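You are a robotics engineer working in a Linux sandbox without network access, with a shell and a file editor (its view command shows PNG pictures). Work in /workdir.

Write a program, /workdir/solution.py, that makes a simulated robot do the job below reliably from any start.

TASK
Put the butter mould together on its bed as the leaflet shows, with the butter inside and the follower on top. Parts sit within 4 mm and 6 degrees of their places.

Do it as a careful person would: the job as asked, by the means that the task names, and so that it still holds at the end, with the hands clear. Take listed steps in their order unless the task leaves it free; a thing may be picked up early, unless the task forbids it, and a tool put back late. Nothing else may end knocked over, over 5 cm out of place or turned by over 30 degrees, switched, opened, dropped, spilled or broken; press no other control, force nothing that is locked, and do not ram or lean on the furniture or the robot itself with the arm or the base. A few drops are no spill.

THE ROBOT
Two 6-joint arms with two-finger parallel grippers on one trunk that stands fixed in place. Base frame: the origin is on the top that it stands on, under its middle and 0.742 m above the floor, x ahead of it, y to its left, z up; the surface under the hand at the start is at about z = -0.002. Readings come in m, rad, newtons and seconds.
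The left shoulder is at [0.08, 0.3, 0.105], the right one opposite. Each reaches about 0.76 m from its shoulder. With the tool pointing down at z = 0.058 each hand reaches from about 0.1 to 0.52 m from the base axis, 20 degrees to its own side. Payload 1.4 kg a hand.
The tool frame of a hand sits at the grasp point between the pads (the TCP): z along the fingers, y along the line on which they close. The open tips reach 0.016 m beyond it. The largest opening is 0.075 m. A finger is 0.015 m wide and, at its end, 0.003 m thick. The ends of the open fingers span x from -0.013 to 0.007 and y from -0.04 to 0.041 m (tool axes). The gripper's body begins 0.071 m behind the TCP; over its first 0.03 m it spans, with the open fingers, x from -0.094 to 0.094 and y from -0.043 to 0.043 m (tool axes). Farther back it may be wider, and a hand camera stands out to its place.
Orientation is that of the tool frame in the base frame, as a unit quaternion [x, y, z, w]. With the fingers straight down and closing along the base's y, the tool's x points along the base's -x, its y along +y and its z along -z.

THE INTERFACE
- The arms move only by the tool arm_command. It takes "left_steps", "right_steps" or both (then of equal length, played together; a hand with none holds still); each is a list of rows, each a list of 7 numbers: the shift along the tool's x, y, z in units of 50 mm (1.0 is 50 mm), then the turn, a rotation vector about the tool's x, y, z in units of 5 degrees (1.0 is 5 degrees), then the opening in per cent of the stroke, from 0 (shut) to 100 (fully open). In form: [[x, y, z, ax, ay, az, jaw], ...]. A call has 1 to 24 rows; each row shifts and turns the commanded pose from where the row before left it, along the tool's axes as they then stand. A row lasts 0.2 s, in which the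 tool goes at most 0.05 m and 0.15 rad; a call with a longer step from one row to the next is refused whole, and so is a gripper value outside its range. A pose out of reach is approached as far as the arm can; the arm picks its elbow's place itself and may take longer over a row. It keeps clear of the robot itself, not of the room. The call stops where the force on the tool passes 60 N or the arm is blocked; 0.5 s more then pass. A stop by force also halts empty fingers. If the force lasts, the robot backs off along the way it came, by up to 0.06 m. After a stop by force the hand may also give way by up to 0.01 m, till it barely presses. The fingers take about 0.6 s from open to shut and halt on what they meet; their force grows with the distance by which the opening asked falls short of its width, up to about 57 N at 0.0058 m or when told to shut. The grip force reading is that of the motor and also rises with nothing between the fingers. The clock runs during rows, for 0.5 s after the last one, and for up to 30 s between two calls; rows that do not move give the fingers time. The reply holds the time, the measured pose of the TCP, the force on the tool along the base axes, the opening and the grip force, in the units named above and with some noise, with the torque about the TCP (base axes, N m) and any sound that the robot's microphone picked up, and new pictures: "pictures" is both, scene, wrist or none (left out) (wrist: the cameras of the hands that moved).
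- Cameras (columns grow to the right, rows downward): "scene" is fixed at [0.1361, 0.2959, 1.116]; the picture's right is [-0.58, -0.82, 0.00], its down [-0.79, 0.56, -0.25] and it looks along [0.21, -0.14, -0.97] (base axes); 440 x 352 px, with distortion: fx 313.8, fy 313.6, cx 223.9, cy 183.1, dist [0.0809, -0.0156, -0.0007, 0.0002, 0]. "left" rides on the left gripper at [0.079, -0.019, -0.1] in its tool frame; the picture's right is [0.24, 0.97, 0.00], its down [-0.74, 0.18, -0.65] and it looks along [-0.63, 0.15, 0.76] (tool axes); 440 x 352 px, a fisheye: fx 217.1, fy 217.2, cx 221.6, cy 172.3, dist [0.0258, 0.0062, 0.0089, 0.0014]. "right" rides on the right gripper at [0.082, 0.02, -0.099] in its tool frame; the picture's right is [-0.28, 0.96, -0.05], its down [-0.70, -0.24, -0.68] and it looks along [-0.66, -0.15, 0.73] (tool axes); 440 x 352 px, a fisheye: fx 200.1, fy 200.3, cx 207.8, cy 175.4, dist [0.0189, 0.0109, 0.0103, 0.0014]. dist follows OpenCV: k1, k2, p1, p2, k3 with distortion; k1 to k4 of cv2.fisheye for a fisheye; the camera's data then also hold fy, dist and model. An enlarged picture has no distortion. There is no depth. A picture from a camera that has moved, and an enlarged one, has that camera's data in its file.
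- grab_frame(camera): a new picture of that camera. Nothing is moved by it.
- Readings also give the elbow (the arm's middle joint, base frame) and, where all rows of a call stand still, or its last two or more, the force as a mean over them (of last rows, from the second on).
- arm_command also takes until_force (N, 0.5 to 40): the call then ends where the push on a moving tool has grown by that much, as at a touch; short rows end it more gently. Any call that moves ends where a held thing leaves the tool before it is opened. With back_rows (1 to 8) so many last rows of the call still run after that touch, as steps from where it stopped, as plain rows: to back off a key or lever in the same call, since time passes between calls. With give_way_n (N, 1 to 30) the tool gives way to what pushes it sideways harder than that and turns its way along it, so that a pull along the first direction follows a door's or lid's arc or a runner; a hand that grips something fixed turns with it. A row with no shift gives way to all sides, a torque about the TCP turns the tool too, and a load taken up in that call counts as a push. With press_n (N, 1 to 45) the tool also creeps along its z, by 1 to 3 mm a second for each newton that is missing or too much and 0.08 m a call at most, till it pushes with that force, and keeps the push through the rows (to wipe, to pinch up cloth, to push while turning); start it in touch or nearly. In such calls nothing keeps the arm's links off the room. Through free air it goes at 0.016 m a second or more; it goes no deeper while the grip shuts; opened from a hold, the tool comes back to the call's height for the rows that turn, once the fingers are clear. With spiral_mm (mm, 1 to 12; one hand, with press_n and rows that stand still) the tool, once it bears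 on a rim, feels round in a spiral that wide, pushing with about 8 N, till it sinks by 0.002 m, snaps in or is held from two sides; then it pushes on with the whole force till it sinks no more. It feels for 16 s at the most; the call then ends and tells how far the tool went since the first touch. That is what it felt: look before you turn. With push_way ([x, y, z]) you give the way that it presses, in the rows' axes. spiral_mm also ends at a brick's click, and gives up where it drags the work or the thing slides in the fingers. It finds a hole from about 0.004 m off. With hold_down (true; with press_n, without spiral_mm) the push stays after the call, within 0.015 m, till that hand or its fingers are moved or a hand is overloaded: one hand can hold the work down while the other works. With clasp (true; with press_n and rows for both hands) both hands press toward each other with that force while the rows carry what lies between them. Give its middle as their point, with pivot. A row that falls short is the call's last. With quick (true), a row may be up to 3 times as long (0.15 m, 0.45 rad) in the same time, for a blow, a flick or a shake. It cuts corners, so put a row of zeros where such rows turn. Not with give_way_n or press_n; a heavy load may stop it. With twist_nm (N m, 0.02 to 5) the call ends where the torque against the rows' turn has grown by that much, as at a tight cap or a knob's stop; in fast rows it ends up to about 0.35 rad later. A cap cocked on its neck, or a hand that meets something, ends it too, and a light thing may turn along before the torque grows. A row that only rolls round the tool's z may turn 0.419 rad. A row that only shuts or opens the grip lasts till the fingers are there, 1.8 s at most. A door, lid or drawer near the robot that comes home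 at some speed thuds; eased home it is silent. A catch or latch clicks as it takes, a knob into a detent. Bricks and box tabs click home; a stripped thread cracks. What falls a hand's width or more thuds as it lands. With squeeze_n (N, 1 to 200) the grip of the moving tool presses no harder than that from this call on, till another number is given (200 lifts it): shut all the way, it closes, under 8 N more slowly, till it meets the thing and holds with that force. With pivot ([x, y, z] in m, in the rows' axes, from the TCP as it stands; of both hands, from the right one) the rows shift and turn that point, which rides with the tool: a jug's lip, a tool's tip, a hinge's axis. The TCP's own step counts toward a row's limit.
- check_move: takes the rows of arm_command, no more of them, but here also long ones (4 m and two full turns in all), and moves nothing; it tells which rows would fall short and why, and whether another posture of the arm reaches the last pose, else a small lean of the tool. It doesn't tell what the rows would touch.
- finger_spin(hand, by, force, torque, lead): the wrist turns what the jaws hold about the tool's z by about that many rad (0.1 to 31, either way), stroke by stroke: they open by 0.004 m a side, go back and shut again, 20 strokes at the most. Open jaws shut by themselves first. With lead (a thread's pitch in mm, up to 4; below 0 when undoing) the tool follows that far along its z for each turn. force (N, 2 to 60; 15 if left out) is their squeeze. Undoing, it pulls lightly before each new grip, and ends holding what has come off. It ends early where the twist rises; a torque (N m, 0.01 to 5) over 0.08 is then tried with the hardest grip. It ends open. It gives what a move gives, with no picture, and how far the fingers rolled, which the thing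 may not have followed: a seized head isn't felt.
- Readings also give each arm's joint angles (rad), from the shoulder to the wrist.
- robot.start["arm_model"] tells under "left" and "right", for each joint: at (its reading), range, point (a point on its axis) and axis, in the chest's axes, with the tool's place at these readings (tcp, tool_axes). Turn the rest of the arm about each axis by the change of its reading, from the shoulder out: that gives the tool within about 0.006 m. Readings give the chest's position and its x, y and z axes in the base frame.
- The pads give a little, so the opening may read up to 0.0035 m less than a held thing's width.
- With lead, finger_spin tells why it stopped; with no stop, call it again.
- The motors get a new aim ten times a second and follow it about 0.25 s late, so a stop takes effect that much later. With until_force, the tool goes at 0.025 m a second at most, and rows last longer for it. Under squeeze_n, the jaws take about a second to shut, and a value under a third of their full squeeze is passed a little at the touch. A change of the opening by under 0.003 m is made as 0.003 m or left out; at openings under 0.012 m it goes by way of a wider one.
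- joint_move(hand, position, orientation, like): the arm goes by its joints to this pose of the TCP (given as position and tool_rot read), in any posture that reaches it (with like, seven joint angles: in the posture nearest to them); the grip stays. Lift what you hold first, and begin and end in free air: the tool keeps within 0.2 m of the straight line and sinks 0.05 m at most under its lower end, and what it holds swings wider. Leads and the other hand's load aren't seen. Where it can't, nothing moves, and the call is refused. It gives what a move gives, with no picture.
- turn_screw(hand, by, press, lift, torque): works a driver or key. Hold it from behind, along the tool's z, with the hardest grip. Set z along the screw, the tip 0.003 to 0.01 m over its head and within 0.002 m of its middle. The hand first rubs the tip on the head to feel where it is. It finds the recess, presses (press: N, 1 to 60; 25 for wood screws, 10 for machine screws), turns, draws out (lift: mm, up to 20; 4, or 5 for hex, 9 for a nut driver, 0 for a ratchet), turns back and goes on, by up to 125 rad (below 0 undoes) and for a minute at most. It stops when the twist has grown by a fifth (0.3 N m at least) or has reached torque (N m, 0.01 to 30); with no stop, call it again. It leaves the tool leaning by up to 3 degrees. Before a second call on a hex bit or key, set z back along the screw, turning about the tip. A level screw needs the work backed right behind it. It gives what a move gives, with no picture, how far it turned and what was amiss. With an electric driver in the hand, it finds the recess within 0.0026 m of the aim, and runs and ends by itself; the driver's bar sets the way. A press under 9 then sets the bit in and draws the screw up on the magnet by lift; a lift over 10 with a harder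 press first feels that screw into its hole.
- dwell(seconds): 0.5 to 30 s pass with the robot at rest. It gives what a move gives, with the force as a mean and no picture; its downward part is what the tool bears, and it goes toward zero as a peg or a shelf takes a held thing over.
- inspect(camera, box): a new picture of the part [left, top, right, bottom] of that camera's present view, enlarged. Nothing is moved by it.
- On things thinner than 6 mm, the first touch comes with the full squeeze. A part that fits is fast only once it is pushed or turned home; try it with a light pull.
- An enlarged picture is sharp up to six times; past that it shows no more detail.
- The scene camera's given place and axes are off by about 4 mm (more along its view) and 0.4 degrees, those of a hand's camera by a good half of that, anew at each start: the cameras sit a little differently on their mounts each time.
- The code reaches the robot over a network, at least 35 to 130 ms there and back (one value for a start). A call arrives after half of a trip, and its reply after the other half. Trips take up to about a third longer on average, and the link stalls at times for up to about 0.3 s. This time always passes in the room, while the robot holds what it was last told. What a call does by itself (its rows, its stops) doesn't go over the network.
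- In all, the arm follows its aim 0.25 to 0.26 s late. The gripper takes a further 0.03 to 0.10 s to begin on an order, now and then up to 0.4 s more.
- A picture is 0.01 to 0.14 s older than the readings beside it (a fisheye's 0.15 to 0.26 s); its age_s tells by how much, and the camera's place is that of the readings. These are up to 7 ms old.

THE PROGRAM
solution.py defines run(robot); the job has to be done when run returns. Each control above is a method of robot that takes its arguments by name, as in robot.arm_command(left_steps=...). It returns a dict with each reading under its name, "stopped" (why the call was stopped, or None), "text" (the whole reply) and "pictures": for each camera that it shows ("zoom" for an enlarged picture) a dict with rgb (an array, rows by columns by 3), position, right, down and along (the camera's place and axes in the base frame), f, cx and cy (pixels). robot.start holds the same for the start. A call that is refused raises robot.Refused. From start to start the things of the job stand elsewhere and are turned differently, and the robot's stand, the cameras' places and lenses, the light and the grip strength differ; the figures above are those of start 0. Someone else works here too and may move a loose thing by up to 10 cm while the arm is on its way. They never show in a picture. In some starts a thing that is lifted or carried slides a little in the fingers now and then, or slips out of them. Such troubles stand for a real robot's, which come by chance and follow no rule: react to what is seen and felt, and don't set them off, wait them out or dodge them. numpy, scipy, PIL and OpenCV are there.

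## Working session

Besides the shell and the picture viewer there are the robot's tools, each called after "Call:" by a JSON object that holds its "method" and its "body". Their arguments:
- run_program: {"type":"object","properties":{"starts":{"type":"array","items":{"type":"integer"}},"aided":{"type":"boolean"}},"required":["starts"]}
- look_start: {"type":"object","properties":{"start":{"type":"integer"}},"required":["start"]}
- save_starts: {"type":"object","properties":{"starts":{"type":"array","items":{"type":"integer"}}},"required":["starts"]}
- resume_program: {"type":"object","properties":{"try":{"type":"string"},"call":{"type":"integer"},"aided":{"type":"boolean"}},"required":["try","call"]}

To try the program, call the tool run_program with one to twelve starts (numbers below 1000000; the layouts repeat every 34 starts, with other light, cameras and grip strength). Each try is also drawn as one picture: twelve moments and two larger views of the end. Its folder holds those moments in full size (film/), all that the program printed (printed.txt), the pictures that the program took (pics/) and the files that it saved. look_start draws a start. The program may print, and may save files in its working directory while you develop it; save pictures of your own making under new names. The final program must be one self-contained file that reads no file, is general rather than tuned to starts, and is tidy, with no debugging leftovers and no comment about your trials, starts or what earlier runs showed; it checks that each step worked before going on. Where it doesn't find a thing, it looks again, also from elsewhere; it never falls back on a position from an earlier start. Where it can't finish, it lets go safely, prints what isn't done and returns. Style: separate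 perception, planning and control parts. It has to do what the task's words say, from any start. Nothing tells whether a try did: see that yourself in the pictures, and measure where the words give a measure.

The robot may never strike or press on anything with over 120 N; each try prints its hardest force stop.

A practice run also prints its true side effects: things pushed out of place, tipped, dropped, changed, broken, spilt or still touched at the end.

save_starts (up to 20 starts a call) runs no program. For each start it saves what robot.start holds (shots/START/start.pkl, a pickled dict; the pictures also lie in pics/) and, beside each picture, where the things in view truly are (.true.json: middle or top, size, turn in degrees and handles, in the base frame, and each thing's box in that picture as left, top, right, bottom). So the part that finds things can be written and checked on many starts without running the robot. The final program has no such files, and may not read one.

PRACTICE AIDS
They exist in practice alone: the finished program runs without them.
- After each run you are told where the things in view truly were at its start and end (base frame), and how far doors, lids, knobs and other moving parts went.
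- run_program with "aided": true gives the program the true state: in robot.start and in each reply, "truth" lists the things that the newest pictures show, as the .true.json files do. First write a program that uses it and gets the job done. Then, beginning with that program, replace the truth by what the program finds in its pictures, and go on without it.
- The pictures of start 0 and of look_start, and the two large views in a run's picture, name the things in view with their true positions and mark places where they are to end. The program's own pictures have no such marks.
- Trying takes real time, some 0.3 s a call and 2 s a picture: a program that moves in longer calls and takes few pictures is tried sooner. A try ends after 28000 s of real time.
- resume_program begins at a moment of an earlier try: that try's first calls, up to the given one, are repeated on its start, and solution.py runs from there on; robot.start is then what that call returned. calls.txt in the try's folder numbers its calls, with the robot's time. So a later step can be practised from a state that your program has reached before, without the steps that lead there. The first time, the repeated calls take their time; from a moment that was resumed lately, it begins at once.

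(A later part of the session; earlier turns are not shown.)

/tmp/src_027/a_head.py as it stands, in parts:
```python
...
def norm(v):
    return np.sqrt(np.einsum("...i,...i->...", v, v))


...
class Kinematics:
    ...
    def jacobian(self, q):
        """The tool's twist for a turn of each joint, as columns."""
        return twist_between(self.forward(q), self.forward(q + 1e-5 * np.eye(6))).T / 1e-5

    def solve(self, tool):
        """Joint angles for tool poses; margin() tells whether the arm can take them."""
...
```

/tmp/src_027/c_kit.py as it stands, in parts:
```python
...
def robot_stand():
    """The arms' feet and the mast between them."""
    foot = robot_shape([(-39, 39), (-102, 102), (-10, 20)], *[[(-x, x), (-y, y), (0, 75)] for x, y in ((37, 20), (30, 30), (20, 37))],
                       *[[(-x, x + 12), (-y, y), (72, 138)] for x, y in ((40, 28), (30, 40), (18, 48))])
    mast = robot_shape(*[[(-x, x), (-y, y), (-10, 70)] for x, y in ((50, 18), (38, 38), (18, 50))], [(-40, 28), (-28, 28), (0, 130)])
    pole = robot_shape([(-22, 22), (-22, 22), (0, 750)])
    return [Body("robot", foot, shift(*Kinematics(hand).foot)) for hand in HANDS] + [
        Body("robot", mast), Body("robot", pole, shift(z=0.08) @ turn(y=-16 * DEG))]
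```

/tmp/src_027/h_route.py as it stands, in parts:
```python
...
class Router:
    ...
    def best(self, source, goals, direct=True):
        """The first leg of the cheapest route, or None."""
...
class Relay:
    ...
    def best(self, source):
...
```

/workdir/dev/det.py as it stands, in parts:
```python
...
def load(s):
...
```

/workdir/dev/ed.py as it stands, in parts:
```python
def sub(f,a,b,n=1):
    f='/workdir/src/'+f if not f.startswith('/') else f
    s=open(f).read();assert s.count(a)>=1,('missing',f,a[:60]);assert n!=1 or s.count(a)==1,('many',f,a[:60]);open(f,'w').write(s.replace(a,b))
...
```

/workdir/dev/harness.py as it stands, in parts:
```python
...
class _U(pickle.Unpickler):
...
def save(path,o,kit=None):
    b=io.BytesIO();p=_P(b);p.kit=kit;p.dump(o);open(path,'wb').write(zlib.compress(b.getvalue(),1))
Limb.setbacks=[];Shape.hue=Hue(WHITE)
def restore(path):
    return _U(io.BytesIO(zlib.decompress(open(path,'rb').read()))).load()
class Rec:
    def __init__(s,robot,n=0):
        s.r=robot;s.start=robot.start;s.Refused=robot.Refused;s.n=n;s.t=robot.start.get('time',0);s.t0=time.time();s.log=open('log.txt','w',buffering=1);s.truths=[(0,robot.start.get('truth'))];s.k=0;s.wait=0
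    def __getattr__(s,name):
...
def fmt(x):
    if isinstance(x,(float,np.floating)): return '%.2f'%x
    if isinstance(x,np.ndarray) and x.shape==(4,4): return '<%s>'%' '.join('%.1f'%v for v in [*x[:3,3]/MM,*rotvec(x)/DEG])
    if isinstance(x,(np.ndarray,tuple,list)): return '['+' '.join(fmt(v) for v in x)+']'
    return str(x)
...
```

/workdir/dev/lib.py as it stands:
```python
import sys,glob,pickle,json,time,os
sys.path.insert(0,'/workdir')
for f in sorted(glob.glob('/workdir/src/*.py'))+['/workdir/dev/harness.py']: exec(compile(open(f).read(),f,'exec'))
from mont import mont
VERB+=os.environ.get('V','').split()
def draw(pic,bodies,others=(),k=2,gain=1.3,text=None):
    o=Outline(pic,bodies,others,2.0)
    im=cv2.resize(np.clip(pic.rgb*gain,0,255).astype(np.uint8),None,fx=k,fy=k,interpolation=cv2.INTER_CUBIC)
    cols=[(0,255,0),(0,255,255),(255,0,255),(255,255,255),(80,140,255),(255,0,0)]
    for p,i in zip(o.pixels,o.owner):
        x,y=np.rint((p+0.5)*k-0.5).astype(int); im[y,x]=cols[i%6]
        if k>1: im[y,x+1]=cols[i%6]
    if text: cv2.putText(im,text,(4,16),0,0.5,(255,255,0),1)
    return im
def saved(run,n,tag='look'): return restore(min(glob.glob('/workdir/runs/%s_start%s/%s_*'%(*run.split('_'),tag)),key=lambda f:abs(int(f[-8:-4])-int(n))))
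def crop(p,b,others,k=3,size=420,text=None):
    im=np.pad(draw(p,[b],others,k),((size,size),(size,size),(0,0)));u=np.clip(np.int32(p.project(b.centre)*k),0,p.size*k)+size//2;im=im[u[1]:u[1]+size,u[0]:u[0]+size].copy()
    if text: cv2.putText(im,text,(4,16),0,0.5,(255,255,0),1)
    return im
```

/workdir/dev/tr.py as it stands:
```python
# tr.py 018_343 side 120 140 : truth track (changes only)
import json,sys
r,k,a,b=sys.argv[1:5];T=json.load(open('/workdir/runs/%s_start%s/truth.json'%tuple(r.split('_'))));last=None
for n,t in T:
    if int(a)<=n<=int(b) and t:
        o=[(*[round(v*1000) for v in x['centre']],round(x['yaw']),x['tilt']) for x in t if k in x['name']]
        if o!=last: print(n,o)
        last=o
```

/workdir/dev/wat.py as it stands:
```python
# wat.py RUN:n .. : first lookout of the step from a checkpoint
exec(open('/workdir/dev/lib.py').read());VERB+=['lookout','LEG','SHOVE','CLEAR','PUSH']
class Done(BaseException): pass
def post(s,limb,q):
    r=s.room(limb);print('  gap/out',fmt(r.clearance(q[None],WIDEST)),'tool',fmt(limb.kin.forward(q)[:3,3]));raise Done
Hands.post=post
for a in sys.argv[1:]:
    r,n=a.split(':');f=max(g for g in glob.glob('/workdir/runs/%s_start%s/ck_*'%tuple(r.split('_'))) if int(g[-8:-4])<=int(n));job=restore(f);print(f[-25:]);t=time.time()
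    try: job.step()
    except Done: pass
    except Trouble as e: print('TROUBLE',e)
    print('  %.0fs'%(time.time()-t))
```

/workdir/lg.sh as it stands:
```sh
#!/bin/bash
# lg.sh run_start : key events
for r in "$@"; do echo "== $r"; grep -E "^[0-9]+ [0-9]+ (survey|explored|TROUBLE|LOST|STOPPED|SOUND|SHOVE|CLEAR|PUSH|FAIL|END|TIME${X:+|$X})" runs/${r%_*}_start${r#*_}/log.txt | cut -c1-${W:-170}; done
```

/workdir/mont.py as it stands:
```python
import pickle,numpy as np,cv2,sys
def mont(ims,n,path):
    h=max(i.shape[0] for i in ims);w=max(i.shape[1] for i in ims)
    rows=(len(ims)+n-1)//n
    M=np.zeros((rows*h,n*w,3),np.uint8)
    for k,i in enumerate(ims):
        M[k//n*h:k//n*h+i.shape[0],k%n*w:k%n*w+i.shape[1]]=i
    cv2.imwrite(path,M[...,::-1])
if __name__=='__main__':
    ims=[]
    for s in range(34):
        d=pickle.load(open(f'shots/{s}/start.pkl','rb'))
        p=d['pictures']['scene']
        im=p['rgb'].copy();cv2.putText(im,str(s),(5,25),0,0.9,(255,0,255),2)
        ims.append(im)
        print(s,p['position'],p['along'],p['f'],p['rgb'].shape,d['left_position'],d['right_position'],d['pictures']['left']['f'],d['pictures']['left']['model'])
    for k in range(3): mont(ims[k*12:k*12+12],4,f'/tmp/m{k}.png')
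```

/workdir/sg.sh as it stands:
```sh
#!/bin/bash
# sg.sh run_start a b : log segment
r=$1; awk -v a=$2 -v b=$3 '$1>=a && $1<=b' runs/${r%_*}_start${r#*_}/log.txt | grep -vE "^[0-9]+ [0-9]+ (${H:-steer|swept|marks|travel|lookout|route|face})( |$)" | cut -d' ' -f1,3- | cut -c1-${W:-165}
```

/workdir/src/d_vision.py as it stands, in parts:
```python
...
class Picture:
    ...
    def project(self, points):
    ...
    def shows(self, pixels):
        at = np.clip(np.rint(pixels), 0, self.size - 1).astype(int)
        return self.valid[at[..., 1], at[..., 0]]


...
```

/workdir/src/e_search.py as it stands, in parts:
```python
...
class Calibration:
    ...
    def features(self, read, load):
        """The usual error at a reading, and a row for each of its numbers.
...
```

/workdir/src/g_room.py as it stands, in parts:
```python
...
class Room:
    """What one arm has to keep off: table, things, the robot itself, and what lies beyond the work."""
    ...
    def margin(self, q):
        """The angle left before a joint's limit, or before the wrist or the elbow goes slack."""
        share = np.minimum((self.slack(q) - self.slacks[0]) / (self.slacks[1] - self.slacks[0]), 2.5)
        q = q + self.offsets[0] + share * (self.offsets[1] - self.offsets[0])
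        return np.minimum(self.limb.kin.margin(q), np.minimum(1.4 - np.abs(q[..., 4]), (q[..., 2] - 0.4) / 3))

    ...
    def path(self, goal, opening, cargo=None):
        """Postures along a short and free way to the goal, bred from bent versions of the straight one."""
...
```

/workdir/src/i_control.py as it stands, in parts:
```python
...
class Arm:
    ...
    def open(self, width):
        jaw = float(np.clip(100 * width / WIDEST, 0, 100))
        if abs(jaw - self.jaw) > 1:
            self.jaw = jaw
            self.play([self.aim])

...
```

View /tmp/a.png

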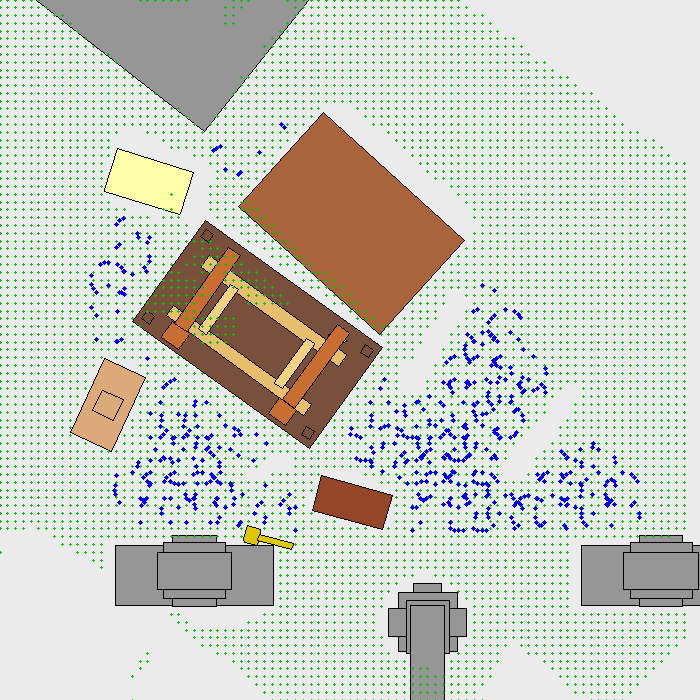

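```bash
cd /workdir && X="LEG" W=130 ./lg.sh 027_353 | tail -22; python dev/tr.py 027_353 "brass pin" 0 900 | tail -8; cat > /tmp/v.py <<'EOF'
exec(open('/workdir/dev/lib.py').read())
S,b,l,d,P=saved('027_353',760)
mont([draw(p,[b]+S.cameras.stand[:3],S.bodies,1) for p in P],4,'/tmp/a.png')
EOF
OMP_NUM_THREADS=1 python /tmp/v.py
```

```text
241 517 PUSH side 2.40 left 0.45
263 548 PUSH side 2.14 left 0.45
285 576 LEG side left 0.02 <1.0 0.0 53.7 180.0 0.0 0.0> <336.7 242.3 12.2 5.1 -9.8 -125.5> <336.4 243.1 10.0 -0.0 -0.0 -125.8>
348 663 LEG side left 0.48 <-1.0 0.0 53.7 0.0 180.0 0.0> <565.3 59.3 1.6 8.7 -19.3 -131.1> <398.7 198.1 10.0 0.0 0.0 54.2>
413 759 LEG end left 0.05 <2.4 -0.0 50.3 -179.3 0.0 15.7> <430.6 94.4 1.0 -0.2 -0.2 -132.4> <332.4 171.2 19.3 0.0 0.0 144.2>
481 854 LEG end left 0.10 <2.4 -0.0 50.3 -179.3 0.0 15.7> <510.3 177.7 1.3 8.4 -19.3 -131.0> <402.9 268.9 19.3 0.0 0.0 144.2>
540 930 LEG bar left 2.15 <-10.1 0.0 21.0 0.0 150.0 0.0> <306.7 22.8 -5.3 0.8 -0.5 -29.8> <369.3 324.4 42.0 0.0 0.0 -35.8>
608 1036 LEG bar left 2.97 <0.0 2.4 31.6 122.0 122.0 -10.7> <195.6 -113.1 -5.3 0.4 -0.1 -36.4> <256.2 196.0 42.0 0.0 0.0 -35.8>
668 1135 PUSH bar 16.02 left 0.50
691 1198 LEG pin right 3.26 <7.6 0.0 6.6 -0.0 -125.0 -0.0> <202.7 190.0 5.6 77.9 -52.8 89.6> <365.6 117.1 90.5 0.1 1.6 -65.8>
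745 1361 TROUBLE the hands cannot get at what comes next
757 1463 TROUBLE the hands cannot get at what comes next
766 1604 TROUBLE the hands cannot get at what comes next
775 1678 TROUBLE the hands cannot get at what comes next
786 1774 TROUBLE the hands cannot get at what comes next
795 1856 TROUBLE the hands cannot get at what comes next
803 1936 TROUBLE the hands cannot get at what comes next
812 2010 TROUBLE the hands cannot get at what comes next
822 2090 TROUBLE the hands cannot get at what comes next
831 2118 FAIL Traceback (most recent call last):
838 2128 END <367.9 220.4 18.3 -0.0 -0.0 -125.8> 1.04 sid 0.3/0.2 sid 1.0/1.0 end 0.8/0.4 end 0.2/0.4 bar 1.0/2.1 bar 1.0/0.6 pin 
838 2128 TIME real 2128 wait 1155 sim 1078
728 [(363, 112, 87, -145, 1), (104, 199, 6, 161, 82)]
729 [(362, 111, 75, -145, 2), (104, 199, 6, 161, 82)]
730 [(363, 112, 76, -144, 1), (104, 199, 6, 161, 82)]
731 [(363, 112, 76, -145, 2), (104, 199, 6, 161, 82)]
732 [(363, 112, 71, -145, 1), (104, 199, 6, 161, 82)]
734 [(362, 112, 70, -145, 1), (104, 199, 6, 161, 82)]
735 [(362, 112, 70, -145, 2), (104, 199, 6, 161, 82)]
740 [(362, 112, 43, -145, 0), (104, 199, 6, 161, 82)]
```

View /tmp/a.png

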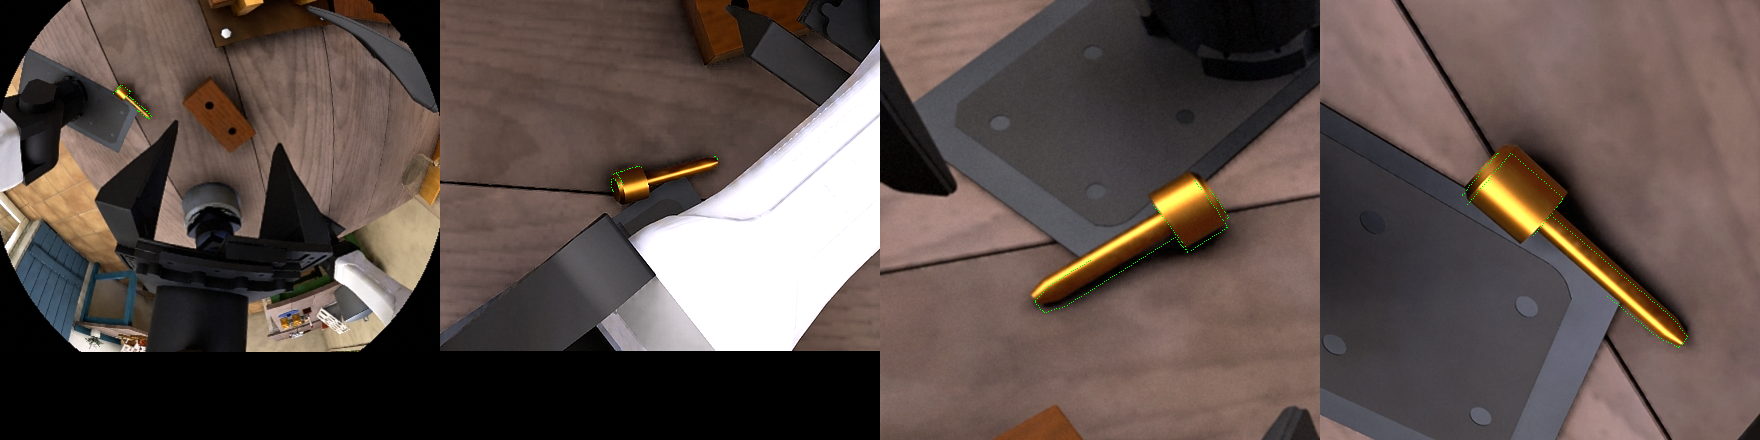

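```bash
cd /workdir && cat > /tmp/v.py <<'EOF'
exec(open('/workdir/dev/lib.py').read())
ims=[]
for r,n in (('027_349',612),('027_352',563),('027_355',545),('027_353',700),('027_359',572),('027_358',490)):
    S,b,l,d,P=saved(r,n);best=None
    for p in P:
        for f in S.cameras.stand[:2]:
            c=f.local[:3,3]+(0.02,-0.07*np.sign(f.local[1,3]),0);u=p.project(c)
            if p.shows(u[None])[0]:
                s=p.focal[0]/norm(c-p.eye)
                if not best or s>best[0]: best=s,p,f,u
    if not best: continue
    s,p,f,u=best;k=max(1,int(2500/s));im=cv2.resize(np.clip(p.rgb*1.6,0,255).astype(np.uint8),None,fx=k,fy=k,interpolation=cv2.INTER_CUBIC)
    for z,col in((S.level,(0,255,0)),(0.02,(255,0,0))):
        for x in(-.039,.039):
            for y in(-.102,.102): cv2.circle(im,tuple(np.int32((p.project(f.local[:3,3]*(1,1,0)+(x,y,z))+.5)*k)),2,col,-1)
    im=np.pad(im,((400,400),(400,400),(0,0)));v=np.int32(u*k)+200;ims.append(im[v[1]:v[1]+400,v[0]:v[0]+400]);print(r,S.level,f.local[:3,3])
mont(ims,3,'/tmp/a.png')
EOF
OMP_NUM_THREADS=1 python /tmp/v.py
```

```text
027_352 -0.002597068426491603 [ 0.06 -0.3   0.  ]
027_355 -0.0023558741977822255 [ 0.06 -0.3   0.  ]
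027_353 -0.004565808628605194 [0.06 0.3  0.  ]
027_359 -0.005234956945482643 [ 0.06 -0.3   0.  ]
027_358 -0.004014515790177109 [ 0.06 -0.3   0.  ]
```

View /tmp/a.png

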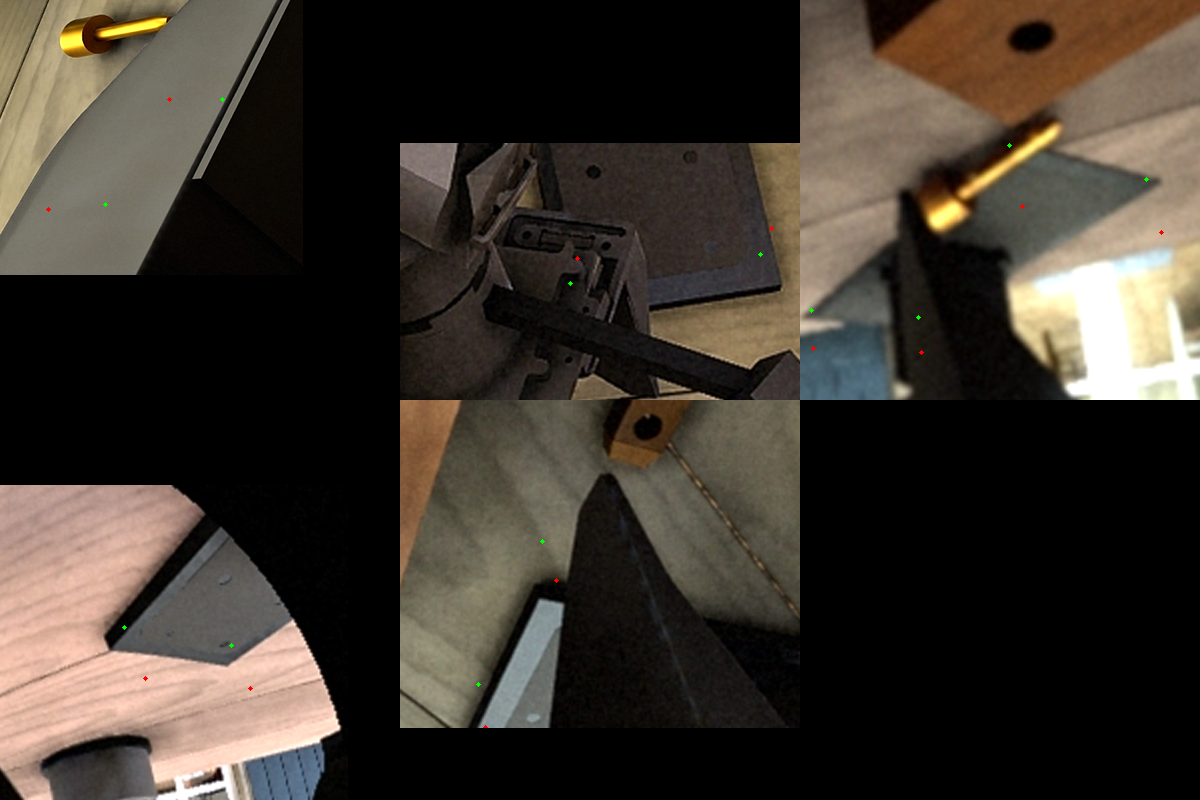

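```bash
cd /workdir && python - <<'EOF'
exec(open('/workdir/dev/ed.py').read())
sub('c_kit.py','[(-39, 39), (-102, 102), (-10, 20)]','[(-44, 44), (-107, 107), (-20, -3)]')
sub('/workdir/dev/harness.py','''def restore(path):
    return _U(io.BytesIO(zlib.decompress(open(path,'rb').read()))).load()''','''def restore(path):
    o=_U(io.BytesIO(zlib.decompress(open(path,'rb').read()))).load();S=o[0] if isinstance(o,tuple) else getattr(o,'scene',None)
    if isinstance(S,Scene):
        for a,b in zip(S.cameras.stand,robot_stand()): a.shape=b.shape
    return o''')
import json,glob,numpy as np
z=[]
for f in glob.glob('shots/*/pics/000_scene.true.json')+glob.glob('shots/*/*scene*.true.json'):
    d=json.load(open(f));d=d if isinstance(d,list) else d.get('things',d)
    for t in d:
        if t['name']=='tie bar': z.append(t['centre'][2]-t['size'][2]/2)
print(len(z),np.percentile(z,[0,5,25,50,75,95,100]))
EOF
export OMP_NUM_THREADS=1; python dev/wat.py 027_353:745; W=175 ./sg.sh 027_353 150 290 | grep -vE "^[0-9]+ (ease|glide|shut)"
```

```text
140 [-0.01   -0.009  -0.006  -0.004  -0.0025  0.      0.    ]
/027_start353/ck_0745.pkl
LEG pin left 7.73 <8.7 5.0 1.0 23.5 -87.8 23.5> <111.1 225.5 5.3 -68.3 -68.3 -95.4> <237.4 -10.0 5.8 21.6 -80.5 -24.6>
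lookout right 4536 0.39 [1.65 -0.36 1.62 1.43 0.41 0.42]
  gap/out [[0.04] [0.05]] tool [0.09 -0.09 0.26]
  4s
158 net pin 3.56[105.46 204.57 3.65] 2.68[107.68 211.45 11.01] 2.64[115.59 212.69 26.83] 2.34[113.59 243.84 15.69]
158 found pin 0.66
158 explored []
158 LEG side left 0.86 <1.8 0.0 53.5 -0.0 -160.0 -0.0> <528.0 83.9 0.3 0.1 -0.2 -131.5> <336.4 243.1 10.0 -0.0 -0.0 -125.8>
166 look side  4 0.66 829 0.77 0.92 all 0.62 body [-0.03 -0.17 0.38 -0.18 -0.13 0.17] hand [-1.04 -2.72 6.25 0.44 -0.85 0.18]
176 look side  4 0.59 718 0.69 0.86 all 0.61 body [-0.25 -0.28 0.07 -0.28 0.02 -0.28] hand [-0.95 0.14 0.14 0.23 -0.10 0.20]
191 look side held 4 0.22 953 0.44 0.72 all 0.33 body [8.00 -11.83 -4.13 -13.84 -4.54 -1.60] hand [-0.33 1.69 -0.67 -0.25 -0.03 -0.15]
191 TROUBLE the side is not where it was
197 look side held 4 0.40 953 0.35 0.73 all 0.40 body [-1.92 -15.65 -4.38 -17.02 0.21 -0.56] hand [0.29 1.72 -0.34 -0.27 0.08 -0.18]
197 follow side 0.66 281 [-4.97 -8.52 0.09 17.44 -0.44 -0.61]
197 follow end 0.37 271 [-0.17 4.30 2.17 -7.49 0.12 -0.75]
197 follow end 0.61 272 [-0.78 -14.78 0.21 0.27 0.02 -0.53]
199 BRING False 0.51 <5.7 -15.4 57.5 3.7 -158.8 -21.1> <337.1 242.6 10.0 -0.0 -0.0 -125.8>
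204 look side held 4 0.33 815 0.36 0.72 all 0.51 body [1.18 -1.26 3.02 0.33 -0.78 -0.41] hand [-1.03 -0.08 1.91 0.38 -0.33 0.32]
204 follow end 0.60 73 [0.04 -10.70 -0.05 4.30 -0.08 -0.72]
210 look side held 4 0.32 776 0.31 0.72 all 0.51 body [0.35 -0.11 0.34 0.06 -0.34 -0.14] hand [0.93 -0.82 0.87 0.15 -0.13 -0.10]
235 look side held 4 0.29 695 0.46 0.72 all 0.50 body [0.48 -2.66 0.72 -2.91 -0.50 0.60] hand [-0.79 -1.07 0.95 0.08 -0.13 0.09]
235 follow end 0.63 110 [-0.50 -13.23 0.39 13.62 -0.19 -0.90]
235 placed side True [-0.70 2.28 3.17] 2.72
241 look side  4 0.61 1004 0.81 0.92 all 0.58 body [0.72 0.33 2.96 10.38 -0.00 0.04] hand [0.87 -0.40 0.11 0.03 -0.02 -0.26]
241 released side [[[0.72 -5.85 2.40] 10.38]]
241 PUSH side 2.40 left 0.45
248 look side  4 0.60 1299 0.71 0.96 all 0.58 body [-0.15 0.14 0.00 0.21 0.05 -0.01] hand [-0.36 -0.32 -0.18 0.16 -0.13 0.21]
263 look side  4 0.59 1298 0.75 0.96 all 0.58 body [0.29 -0.47 -3.10 -0.65 -0.04 0.04] hand [0.60 0.66 0.19 0.06 0.01 -0.19]
263 pushed [-0.12 0.95 4.48 -0.63 0.05 -0.02]
263 PUSH side 2.14 left 0.45
270 look side  4 0.59 1277 0.81 0.96 all 0.58 body [-0.14 -0.12 -0.11 -0.09 -0.01 0.01] hand [0.38 0.34 -0.11 -0.01 0.02 -0.09]
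285 look side  4 0.60 1280 0.83 0.95 all 0.58 body [-0.46 -0.29 -3.52 -0.85 -0.21 -0.07] hand [0.23 0.33 0.24 0.00 -0.01 -0.13]
285 pushed [-0.18 0.58 4.16 -0.75 0.02 0.01]
285 LEG side left 0.02 <1.0 0.0 53.7 180.0 0.0 0.0> <336.7 242.3 12.2 5.1 -9.8 -125.5> <336.4 243.1 10.0 -0.0 -0.0 -125.8>
```

```bash
cd /workdir && H="marks" W=150 ./sg.sh 027_353 166 191; python dev/tr.py 027_353 "long mould side" 160 200; cat dev/tr.py | head; grep -o '"name": "[^"]*"' runs/027_start353/truth.json | sort | uniq -c
```

```text
166 look side  4 0.66 829 0.77 0.92 all 0.62 body [-0.03 -0.17 0.38 -0.18 -0.13 0.17] hand [-1.04 -2.72 6.25 0.44 -0.85 0.18]
166 face [377.26 289.26 344.60 265.66]
168 steer [8.39 -7.25 0.67 -1.83 -1.70 0.04] [6.00 -6.00 0.67 -1.50 -1.50 0.04]
169 steer [4.99 -3.85 1.37 -1.06 -1.12 0.03] [6.00 -6.00 2.04 -1.50 -1.50 0.07]
170 steer [3.89 -2.35 0.57 -0.90 -0.93 0.08] [6.00 -6.00 2.60 -1.50 -1.50 0.15]
171 steer [2.59 -0.85 -2.13 -0.21 -0.35 -0.15] [6.00 -6.00 0.49 -1.50 -1.50 0.00]
172 steer [5.39 -3.65 5.87 -1.23 -1.57 -0.06] [6.00 -6.00 6.36 -1.50 -1.50 -0.05]
172 glide [5.39 -3.65 5.87 -1.23 -1.57 -0.06] [6.00 -6.00 6.36 -1.50 -1.50 -0.05] [1.50 -0.50 0.10]
176 look side  4 0.59 718 0.69 0.86 all 0.61 body [-0.25 -0.28 0.07 -0.28 0.02 -0.28] hand [-0.95 0.14 0.14 0.23 -0.10 0.20]
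176 face [278.55 191.74 259.38 181.73]
177 steer [6.98 -4.55 -5.19 -1.03 -0.84 0.16] [6.00 -6.00 1.17 -1.50 -1.50 0.11]
178 steer [6.78 -3.35 -0.69 -0.64 -1.04 -0.02] [6.00 -6.00 0.49 -1.50 -1.50 0.09]
179 steer [6.48 -4.35 0.01 -0.79 -1.12 0.21] [6.00 -6.00 0.50 -1.50 -1.50 0.29]
180 steer [6.68 -4.05 0.01 -0.75 -1.09 -0.04] [6.00 -6.00 0.51 -1.50 -1.50 0.25]
181 steer [6.68 -4.05 0.01 -0.75 -1.09 -0.04] [6.00 -6.00 0.52 -1.50 -1.50 0.21]
181 glide [6.68 -4.05 0.01 -0.75 -1.09 -0.04] [6.00 -6.00 0.52 -1.50 -1.50 0.21] [1.00 -0.60 0.40]
182 steer [6.10 -5.00 -0.70 -1.13 -1.02 0.21] [6.00 -5.00 -0.70 -1.13 -1.02 0.21]
184 shut 16.20 53.90
185 steer [-4.94 3.26 0.28 0.65 0.64 -0.17] [1.06 -1.74 -0.42 -0.48 -0.38 0.04]
186 steer [5.76 -3.24 3.28 -1.01 -1.48 -0.04] [6.00 -4.99 2.86 -1.49 -1.50 0.00]
187 steer [-1.34 0.46 -4.22 0.31 0.47 0.02] [4.66 -4.53 -1.35 -1.18 -1.03 0.02]
187 glide [-1.34 0.46 -4.22 0.31 0.47 0.02] [4.66 -4.53 -1.35 -1.18 -1.03 0.02] [-0.70 0.80 -2.30]
191 look side held 4 0.22 953 0.44 0.72 all 0.33 body [8.00 -11.83 -4.13 -13.84 -4.54 -1.60] hand [-0.33 1.69 -0.67 -0.25 -0.03 -0.15]
191 TROUBLE the side is not where it was
160 [(523, 79, 38, -131, 0), (562, 45, 38, -132, 0)]
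168 [(522, 81, 39, -132, 4), (562, 45, 38, -132, 0)]
169 [(524, 79, 38, -132, 0), (562, 45, 38, -132, 0)]
177 [(523, 80, 39, -132, 1), (562, 45, 38, -132, 0)]
178 [(524, 79, 38, -132, 0), (562, 45, 38, -132, 0)]
179 [(524, 80, 38, -132, 0), (562, 45, 38, -132, 0)]
182 [(518, 84, 39, -132, 15), (562, 45, 38, -132, 0)]
183 [(515, 87, 39, -132, 2), (547, 57, 39, -132, 15)]
185 [(519, 84, 72, -132, 1), (545, 59, 39, -132, 15)]
186 [(508, 92, 70, -132, 4), (545, 59, 39, -132, 15)]
187 [(515, 87, 77, -132, 2), (545, 59, 39, -132, 15)]
192 [(512, 90, 73, -132, 3), (545, 59, 39, -132, 15)]
200 [(316, 244, 98, -126, 4), (545, 59, 39, -132, 15)]
# tr.py 018_343 side 120 140 : truth track (changes only)
import json,sys
r,k,a,b=sys.argv[1:5];T=json.load(open('/workdir/runs/%s_start%s/truth.json'%tuple(r.split('_'))));last=None
for n,t in T:
    if int(a)<=n<=int(b) and t:
        o=[(*[round(v*1000) for v in x['centre']],round(x['yaw']),x['tilt']) for x in t if k in x['name']]
        if o!=last: print(n,o)
        last=o
    802 "name": "board holder"
   1655 "name": "brass pin"
    166 "name": "butter mould leaflet"
    832 "name": "butter pat"
    136 "name": "buttermilk jug"
    832 "name": "knobbed follower"
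   1664 "name": "long mould side"
    781 "name": "marble slab"
    832 "name": "pin holder"
   1664 "name": "short mould end"
   1664 "name": "tie bar"
```

```bash
cd /workdir && H="marks" W=150 ./sg.sh 027_353 158 165 | tail -8; cat > /tmp/v.py <<'EOF'
exec(open('/workdir/dev/lib.py').read())
for r,n in (('027_353',166),('027_353',176),('027_353',191),('027_355',586),('027_355',590)):
    S,b,l,d,P=saved(r,n);q=l.kin.solve(l.stance.read);print(r,n,l.hand,fmt(l.stance.read),q,l.posture,Room(S,l).margin(l.posture),np.linalg.svd(l.kin.jacobian(q)*np.array([1,1,1,.2,.2,.2])[:,None])[1][-1])
EOF
OMP_NUM_THREADS=1 python /tmp/v.py
```

```text
158 route side 0.86 8 1 [[0 11 0]]
158 route side 1.11 8 1 [[1 15 2]]
158 LEG side left 0.86 <1.8 0.0 53.5 -0.0 -160.0 -0.0> <528.0 83.9 0.3 0.1 -0.2 -131.5> <336.4 243.1 10.0 -0.0 -0.0 -125.8>
158 lookout right 3660 0.13 [0.75 -0.29 1.93 0.72 -0.42 0.91]
158 travel right [0.75 -0.29 1.93 0.72 -0.42 0.91]
159 swept right 11 [-1.39 1.11 0.51 0.34 0.14 0.35]
160 travel left [-0.66 1.15 0.24 1.73 -0.35 1.64]
162 swept left 34 [5.66 15.46 -3.82 -4.19 0.32 -2.12]
027_353 166 left <520.7 45.3 114.0 -158.9 -71.2 -36.5> [-0.7   0.98  0.55  1.46 -0.39  1.63] [-0.66  1.15  0.23  1.66 -0.35  1.64] 0.0898632894279976 0.019877458326191037
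027_353 176 left <508.5 59.6 88.1 -155.1 -67.3 -32.1> [-0.7   0.97  0.67  1.46 -0.4   1.63] [-0.65  1.03  0.57  1.54 -0.35  1.65] 0.12384770528534954 0.027526408377901417
027_353 191 left <510.7 70.9 108.4 -155.7 -66.3 -33.2> [-0.68  0.91  0.69  1.47 -0.4   1.67] [-0.63  0.99  0.59  1.56 -0.35  1.69] 0.11776861439715969 0.028797884807990667
027_355 586 right <242.9 202.7 55.3 -177.2 -0.9 -26.3> [ 1.39  1.11  0.49  1.47  0.29 -1.77] [ 1.38  1.26  0.21  1.64  0.33 -1.78] 0.08050800901935218 0.016326619051458154
027_355 590 right <242.2 201.8 24.4 -177.9 -0.5 -26.8> [ 1.39  1.08  0.67  1.33  0.29 -1.77] [ 1.38  1.18  0.49  1.45  0.34 -1.77] 0.12051654073690705 0.026838272412650285
```

```bash
cd /workdir && cat > /tmp/v.py <<'EOF'
exec(open('/workdir/dev/lib.py').read())
import re
R=[]
for d in sorted(glob.glob('/workdir/runs/02[4-7]_*')):
    L=[l.split() for l in open(d+'/log.txt')] if os.path.exists(d+'/log.txt') else []
    st={int(l[0]):np.array([float(v.strip('[]')) for v in l[3:15]]) for l in L if len(l)>14 and l[2]=='steer'}
    for f in sorted(glob.glob(d+'/look_*')):
        n=int(f[-8:-4]);S,b,l,_,P=restore(f);k=n-len(P)
        if k in st: R.append((int(d[-3:]),n,*l.kin.solve(l.stance.read),norm(st[k][:3]),norm(st[k][6:9])))
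R=np.array(R);np.save('/tmp/R.npy',R);print(len(R))
print('top q3');print(R[np.argsort(-R[:,5])[:16]]);print('low q2');print(R[np.argsort(R[:,4])[:14]])
EOF
OMP_NUM_THREADS=1 python /tmp/v.py; python - <<'EOF'
import pickle
s=pickle.load(open('/workdir/shots/0/start.pkl','rb'));print([ (j['range']) for j in s['arm_model']['left']['joints']] if 'joints' in s['arm_model']['left'] else s['arm_model']['left'].keys())
EOF
```

```text
920
top q3
[[ 352.    293.      0.85    0.77    0.85    1.52   -0.53   -1.37    4.99    4.77]
 [ 355.    602.      1.39    1.14    0.43    1.51    0.29   -1.77    0.97    1.62]
 [ 355.    586.      1.39    1.11    0.49    1.47    0.29   -1.77    1.7     0.6 ]
 [ 353.    191.     -0.68    0.91    0.69    1.47   -0.4     1.67    4.45    6.64]
 [ 353.    176.     -0.7     0.97    0.67    1.46   -0.4     1.63    8.77   10.6 ]
 [ 345.   1240.     -1.42    0.74    1.15    1.45    0.08   -0.3     3.15    2.12]
 [ 356.    179.      0.79    0.51    1.28    1.45    0.1    -0.63    2.92    2.7 ]
 [ 359.    237.     -0.22    0.34    1.52    1.42    0.19   -1.07    1.81    1.23]
 [ 351.    481.      0.16   -0.07    2.03    1.42    0.26   -0.93    2.09    1.32]
 [ 345.   1233.     -1.42    0.76    1.17    1.42    0.07   -0.3     1.83    0.96]
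 [ 351.    664.     -0.26   -0.      1.71    1.41   -0.      1.77    3.83    3.82]
 [ 356.    136.      0.32    0.92    0.68    1.41   -0.16    2.01    2.26    2.66]
 [ 359.    124.     -0.23    1.      0.58    1.4    -0.67   -1.33    1.2     1.67]
 [ 343.    896.      1.22    0.44    1.32    1.4    -0.19   -1.66    3.69    3.69]
 [ 351.    456.      0.37   -0.26    2.35    1.39    0.14   -0.75    0.83    0.28]
 [ 347.    526.      0.63    0.7     1.07    1.39    0.      0.6     2.35    1.02]]
low q2
[[347.   130.     0.28   1.13   0.4    1.3   -0.81  -1.14   3.48   3.55]
 [355.   602.     1.39   1.14   0.43   1.51   0.29  -1.77   0.97   1.62]
 [355.   586.     1.39   1.11   0.49   1.47   0.29  -1.77   1.7    0.6 ]
 [352.   316.    -0.77   1.03   0.51   1.36  -0.68  -1.24   0.55   0.99]
 [359.   124.    -0.23   1.     0.58   1.4   -0.67  -1.33   1.2    1.67]
 [352.   305.    -0.82   0.98   0.65   1.31  -0.7   -1.3    1.56   0.7 ]
 [347.   117.     0.25   1.03   0.65   1.18  -0.83  -1.2    1.85   3.54]
 [355.   590.     1.39   1.08   0.67   1.33   0.29  -1.77   1.03   0.55]
 [353.   176.    -0.7    0.97   0.67   1.46  -0.4    1.63   8.77  10.6 ]
 [356.   136.     0.32   0.92   0.68   1.41  -0.16   2.01   2.26   2.66]
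 [353.   191.    -0.68   0.91   0.69   1.47  -0.4    1.67   4.45   6.64]
 [355.   573.     1.39   1.07   0.7    1.3    0.29  -1.77   1.11   0.29]
 [355.   583.     1.39   1.07   0.7    1.29   0.29  -1.77   1.9    1.03]
 [359.   115.    -0.27   0.96   0.7    1.35  -0.67  -1.38   1.25   1.76]]
dict_keys(['at', 'range', 'point', 'axis', 'slides', 'tcp', 'tool_axes'])
```

```bash
cd /workdir && cat > /tmp/v.py <<'EOF'
exec(open('/workdir/dev/lib.py').read())
R=np.load('/tmp/R.npy')
for r,n in (('027_353',176),('027_355',602),('027_352',293),('027_356',179),('027_359',237),('027_351',481),('027_351',664)):
    S,b,l,d,P=saved(r,n);q=l.kin.solve(l.stance.read);C=saved(r,9999,'ck').hands.limbs[l.hand].calibration;w=C.rows[:,30:].T@C.pulls
    u,F=C.features(l.stance.read,l.load);J=l.kin.jacobian(q)
    print(r,l.hand,q,'off',w[:6]*C.OFFSET,'sag',np.linalg.solve(J,F[:,36:42]@(w[6:12]+1/.45)))
EOF
OMP_NUM_THREADS=1 python /tmp/v.py; python - <<'EOF'
import pickle
s=pickle.load(open('/workdir/shots/0/start.pkl','rb'));print(s['arm_model']['left']['range'])
EOF
grep -h " swept" runs/027*/log.txt /dev/null -H | tr -d '[]' | awk '{d=sqrt($6*$6+$7*$7+$8*$8); if(d>6) print substr($1,15), $4,$5,d,$9,$10,$11}'
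```

```text
027_353 left [-0.7   0.97  0.67  1.46 -0.4   1.63] off [ 0.01 -0.   -0.    0.06  0.06 -0.02] sag [ 0.    0.01  0.01  0.    0.   -0.  ]
027_355 right [ 1.39  1.14  0.43  1.51  0.29 -1.77] off [0.01 0.   0.01 0.04 0.04 0.02] sag [-0.    0.01  0.    0.   -0.    0.  ]
027_352 right [ 0.85  0.77  0.85  1.52 -0.53 -1.37] off [ 0.   -0.    0.01 -0.09  0.01 -0.01] sag [-0.    0.01  0.01  0.    0.   -0.  ]
027_356 right [ 0.79  0.51  1.28  1.45  0.1  -0.63] off [ 0.    0.   -0.    0.04 -0.    0.01] sag [-0.    0.01  0.   -0.   -0.    0.  ]
027_359 left [-0.22  0.34  1.52  1.42  0.19 -1.07] off [ 0.   -0.    0.   -0.04 -0.01  0.04] sag [ 0.    0.01  0.   -0.   -0.   -0.  ]
027_351 left [ 0.16 -0.07  2.03  1.42  0.26 -0.93] off [ 0.    0.01 -0.01 -0.    0.    0.08] sag [ 0.  0.  0. -0. -0. -0.]
027_351 left [-0.26 -0.    1.71  1.41 -0.    1.77] off [ 0.    0.01 -0.01 -0.    0.    0.08] sag [ 0.  0.  0.  0.  0. -0.]
[[-2.58309, 3.01942], [-1.53589, 2.05949], [0.0, 0.0], [0.03491, 3.05433], [-1.53589, 1.53589], [0.03491, 3.10669], [-2.05949, 2.05949]]
349/log.txt:425 right 10 6.35361 -0.53 0.58 -0.63
349/log.txt:626 right 14 8.7588 0.79 1.19 -0.30
349/log.txt:842 left 11 6.22596 -0.88 0.31 -0.73
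349/log.txt:867 left 31 7.25841 1.05 -1.72 0.14
351/log.txt:667 left 19 6.9547 0.05 -0.42 0.79
352/log.txt:612 left 17 6.66116 0.65 0.56 1.03
352/log.txt:709 left 19 8.89685 0.24 -0.73 0.53
353/log.txt:162 left 34 16.9009 -4.19 0.32 -2.12
353/log.txt:200 left 12 19.0075 4.65 -0.92 2.34
353/log.txt:373 left 35 6.4124 -2.01 0.11 -0.07
353/log.txt:697 right 24 7.20217 0.30 -0.65 -0.32
355/log.txt:186 right 13 6.83363 0.90 0.63 -0.47
355/log.txt:679 left 10 8.16907 0.88 -0.71 -0.71
355/log.txt:970 left 9 8.68288 0.98 -0.78 -0.19
358/log.txt:129 right 16 10.2282 0.19 1.93 -0.17
358/log.txt:156 left 21 7.54403 0.58 0.07 -0.35
358/log.txt:583 right 12 6.84811 0.56 -1.05 -0.71
358/log.txt:585 left 6 6.05125 -1.59 -0.52 -0.27
358/log.txt:1858 left 12 6.49301 1.43 0.14 -1.10
359/log.txt:102 right 7 6.67876 -0.97 0.33 0.85
359/log.txt:380 left 16 6.57099 0.17 0.24 0.18
359/log.txt:707 right 10 7.42516 -0.40 -0.38 0.13
359/log.txt:827 right 13 10.7925 -0.14 2.26 -0.28
```

```bash
cd /workdir && sed -n '/^class Kinematics/,$p' src/a_head.py | head -22; grep -n "kin.LOW\|kin.HIGH\|kin.margin" src/*.py dev/*.py; grep -n "def flips" -B8 -A8 src/c_kit.py; X="released|pushed|placed" W=120 ./lg.sh 027_352 027_359 | grep -vE "placed .* True"
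```

```text
class Kinematics:
    """One arm. Its joints are swing, shoulder, elbow, wrist pitch, wrist yaw and roll."""

    SHOULDER_OUT, SHOULDER_HEIGHT = 0.02, 0.105
    UPPER, FORE, FORE_BEND, WRIST = 0.264, 0.25224, 0.24017, 0.074
    TOOL = np.array([0.0441, 0.0, 0.16625])
    LOW = np.array([-2.58, -1.535, 0.30, -1.535, -1.535, -2.059])
    HIGH = np.array([2.58, 2.059, 3.05, 1.535, 1.535, 2.059])

    def __init__(self, hand):
        self.side = 1 if hand == "left" else -1
        self.foot = np.array([0.06, 0.3 * self.side, 0.0])

    def chain(self, q):
        """Shoulder, elbow, wrist pitch and wrist yaw points, and the tool pose."""
        q = np.asarray(q, float)
        out = np.stack([np.cos(q[..., 0]), np.sin(q[..., 0]), 0 * q[..., 0]], -1)
        points = [self.foot + self.SHOULDER_OUT * out + self.SHOULDER_HEIGHT * UP]
        pitch = q[..., 1] + q[..., 2] + q[..., 3]
        links = ((self.UPPER, q[..., 1]), (self.FORE, q[..., 1] + q[..., 2] - self.FORE_BEND), (self.WRIST, pitch))
        for length, angle in links:
            points.append(points[-1] + length * (np.sin(angle)[..., None] * out + np.cos(angle)[..., None] * UP))
src/g_room.py:86:        return np.minimum(self.limb.kin.margin(q), np.minimum(1.4 - np.abs(q[..., 4]), (q[..., 2] - 0.4) / 3))
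src/i_control.py:50:        aims = [aim if aim is self.aim else kin.forward(np.clip(kin.solve(aim), kin.LOW, kin.HIGH)) for aim in aims]
src/i_control.py:71:        poses = kin.forward(np.clip(self.braced(postures), kin.LOW, kin.HIGH))
dev/e1.py:22:            if a.kin.margin(q)<0.08 or unit(B-c)@unit(look)<0.88 or c[2]<0.15: continue
dev/e2.py:28:            if a.kin.margin(q)<0.08 or unit(B-c)@unit(look)<0.96 or c[2]<0.13 or norm(d[:2])<0.19 or p[0]<0.1: continue
dev/h_chk.py:4:    q=rng.uniform(kin.LOW+.06,kin.HIGH-.06,(400000,6));T=kin.forward(q);r=norm((T[:,:3,3]-kin.foot)[:,:2])
94-    def seats(self):
95-        """Where the parts belong on the bed, in the leaflet's order."""
96-        return dict(side=[self.at(0, -37, -8), self.at(0, 37, -8, 180)],
97-                    end=[self.at(x, 0, 0, 90) for x in (-58, 58)],
98-                    bar=[self.at(x, -57.5, 21.6, 90) for x in (-82, 82)],
99-                    pin=[self.at(x, 55.3, 41.6) for x in (-82, 82)],
100-                    butter=[self.at()], follower=[self.at(z=46)])
101-
102:    def flips(self, kind):
103-        """The four half turns, none included, that leave a part's bounding box as it is."""
104-        middle = shift(*self.shapes[kind].centre)
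105-        return middle @ np.array([turn(*np.pi * axis) for axis in np.eye(4, 3)[::-1]]) @ inverse(middle)
106-
107-    def symmetries(self, kind):
108-        if kind == "pin":
109-            return np.array([turn(z=k * np.pi / 12) for k in range(24)])
110-        return self.flips(kind)[:dict(side=1, bar=1, block=1, follower=2).get(kind, 4)]
== 027_352
43 232 survey [] 0.95
108 349 released side [[[0.54 -0.37 -0.09] 0.24]]
159 447 released side []
227 554 released side [[[0.22 0.62 -0.02] 0.22]]
293 656 released end [[[0.19 -0.36 -0.11] 0.30]]
360 751 released end [[[0.11 0.10 -0.15] 0.46]]
420 843 released bar [[[-0.51 0.09 0.81] 0.47]]
475 926 released bar [[[-28.58 0.15 0.60] 1.23]]
475 926 PUSH bar 28.58 left 0.55
498 963 pushed [-1.83 -0.49 1.11 0.47 1.14 0.96]
557 1059 released pin [[[-0.71 1.44 0.31] 0.28]]
597 1139 released pin []
597 1143 TROUBLE row 24 steps farther than a row can; nothing moved
655 1231 released pin [[[0.40 -0.18 0.41] 0.40]]
706 1311 released butter [[[0.44 -2.18 -0.27] 2.54]]
758 1390 released follower [[[0.38 -0.63 0.27] 1.48]]
797 1444 PUSH end -0.05 left 3.95
819 1519 pushed [0.80 3.57 3.42 2.66 -0.31 0.67]
819 1519 PUSH end 0.98 left 4.01
842 1545 pushed [0.03 0.77 3.67 0.02 -0.28 0.54]
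887 1612 END <346.8 124.1 18.3 -0.0 -0.0 -140.4> 0.95 sid 0.3/0.7 sid 0.6/0.6 end 5.5/11.2 end 0.1/1.4 but 2.2/2.5 fol 0
887 1612 TIME real 1612 wait 1201 sim 904
== 027_359
43 237 survey [pin] 0.92
72 294 explored [pin]
101 336 explored []
163 444 released side [[[0.21 0.00 0.02] 0.11]]
237 574 released side [[[-2.36 0.36 0.72] 1.95]]
301 685 placed end False [-10.54 2.76 56.95] 14.58
328 725 placed end False [-8.10 2.64 57.11] 15.02
329 727 TROUBLE the end does not go in
379 808 released end [[[0.11 0.75 -0.15] 0.53]]
385 817 TROUBLE the end is not where it was
459 927 released end [[[-0.04 0.11 -0.35] 0.28]]
519 1033 released bar [[[-30.83 -0.06 0.97] 3.38]]
519 1033 PUSH side 1.03 left 0.50
542 1068 pushed [0.51 -0.48 1.45 -5.75 -0.04 0.17]
542 1069 PUSH bar 32.48 left 0.55
565 1104 pushed [-1.88 -1.52 2.10 -1.27 3.03 1.45]
631 1215 released bar [[[-30.76 -0.50 0.73] 1.16]]
631 1215 PUSH bar 30.76 left 0.56
657 1255 pushed [-1.57 0.98 -0.04 0.18 0.88 -0.76]
706 1342 released pin [[[-0.78 0.08 0.41] 0.22]]
754 1418 released pin []
798 1531 released pin [[[-0.98 0.86 0.37] 0.40]]
857 1608 released butter [[[0.28 1.01 -0.04] 1.99]]
908 1677 released follower [[[-0.59 -0.54 -0.27] 0.47]]
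959 1753 END <313.2 183.3 15.1 -0.0 -0.0 -132.6> 0.92 sid 0.4/0.3 sid 0.6/0.1 end 2.6/4.0 end 1.6/1.2 but 1.1/2.0 fol 0.
959 1753 TIME real 1753 wait 1314 sim 1011
```

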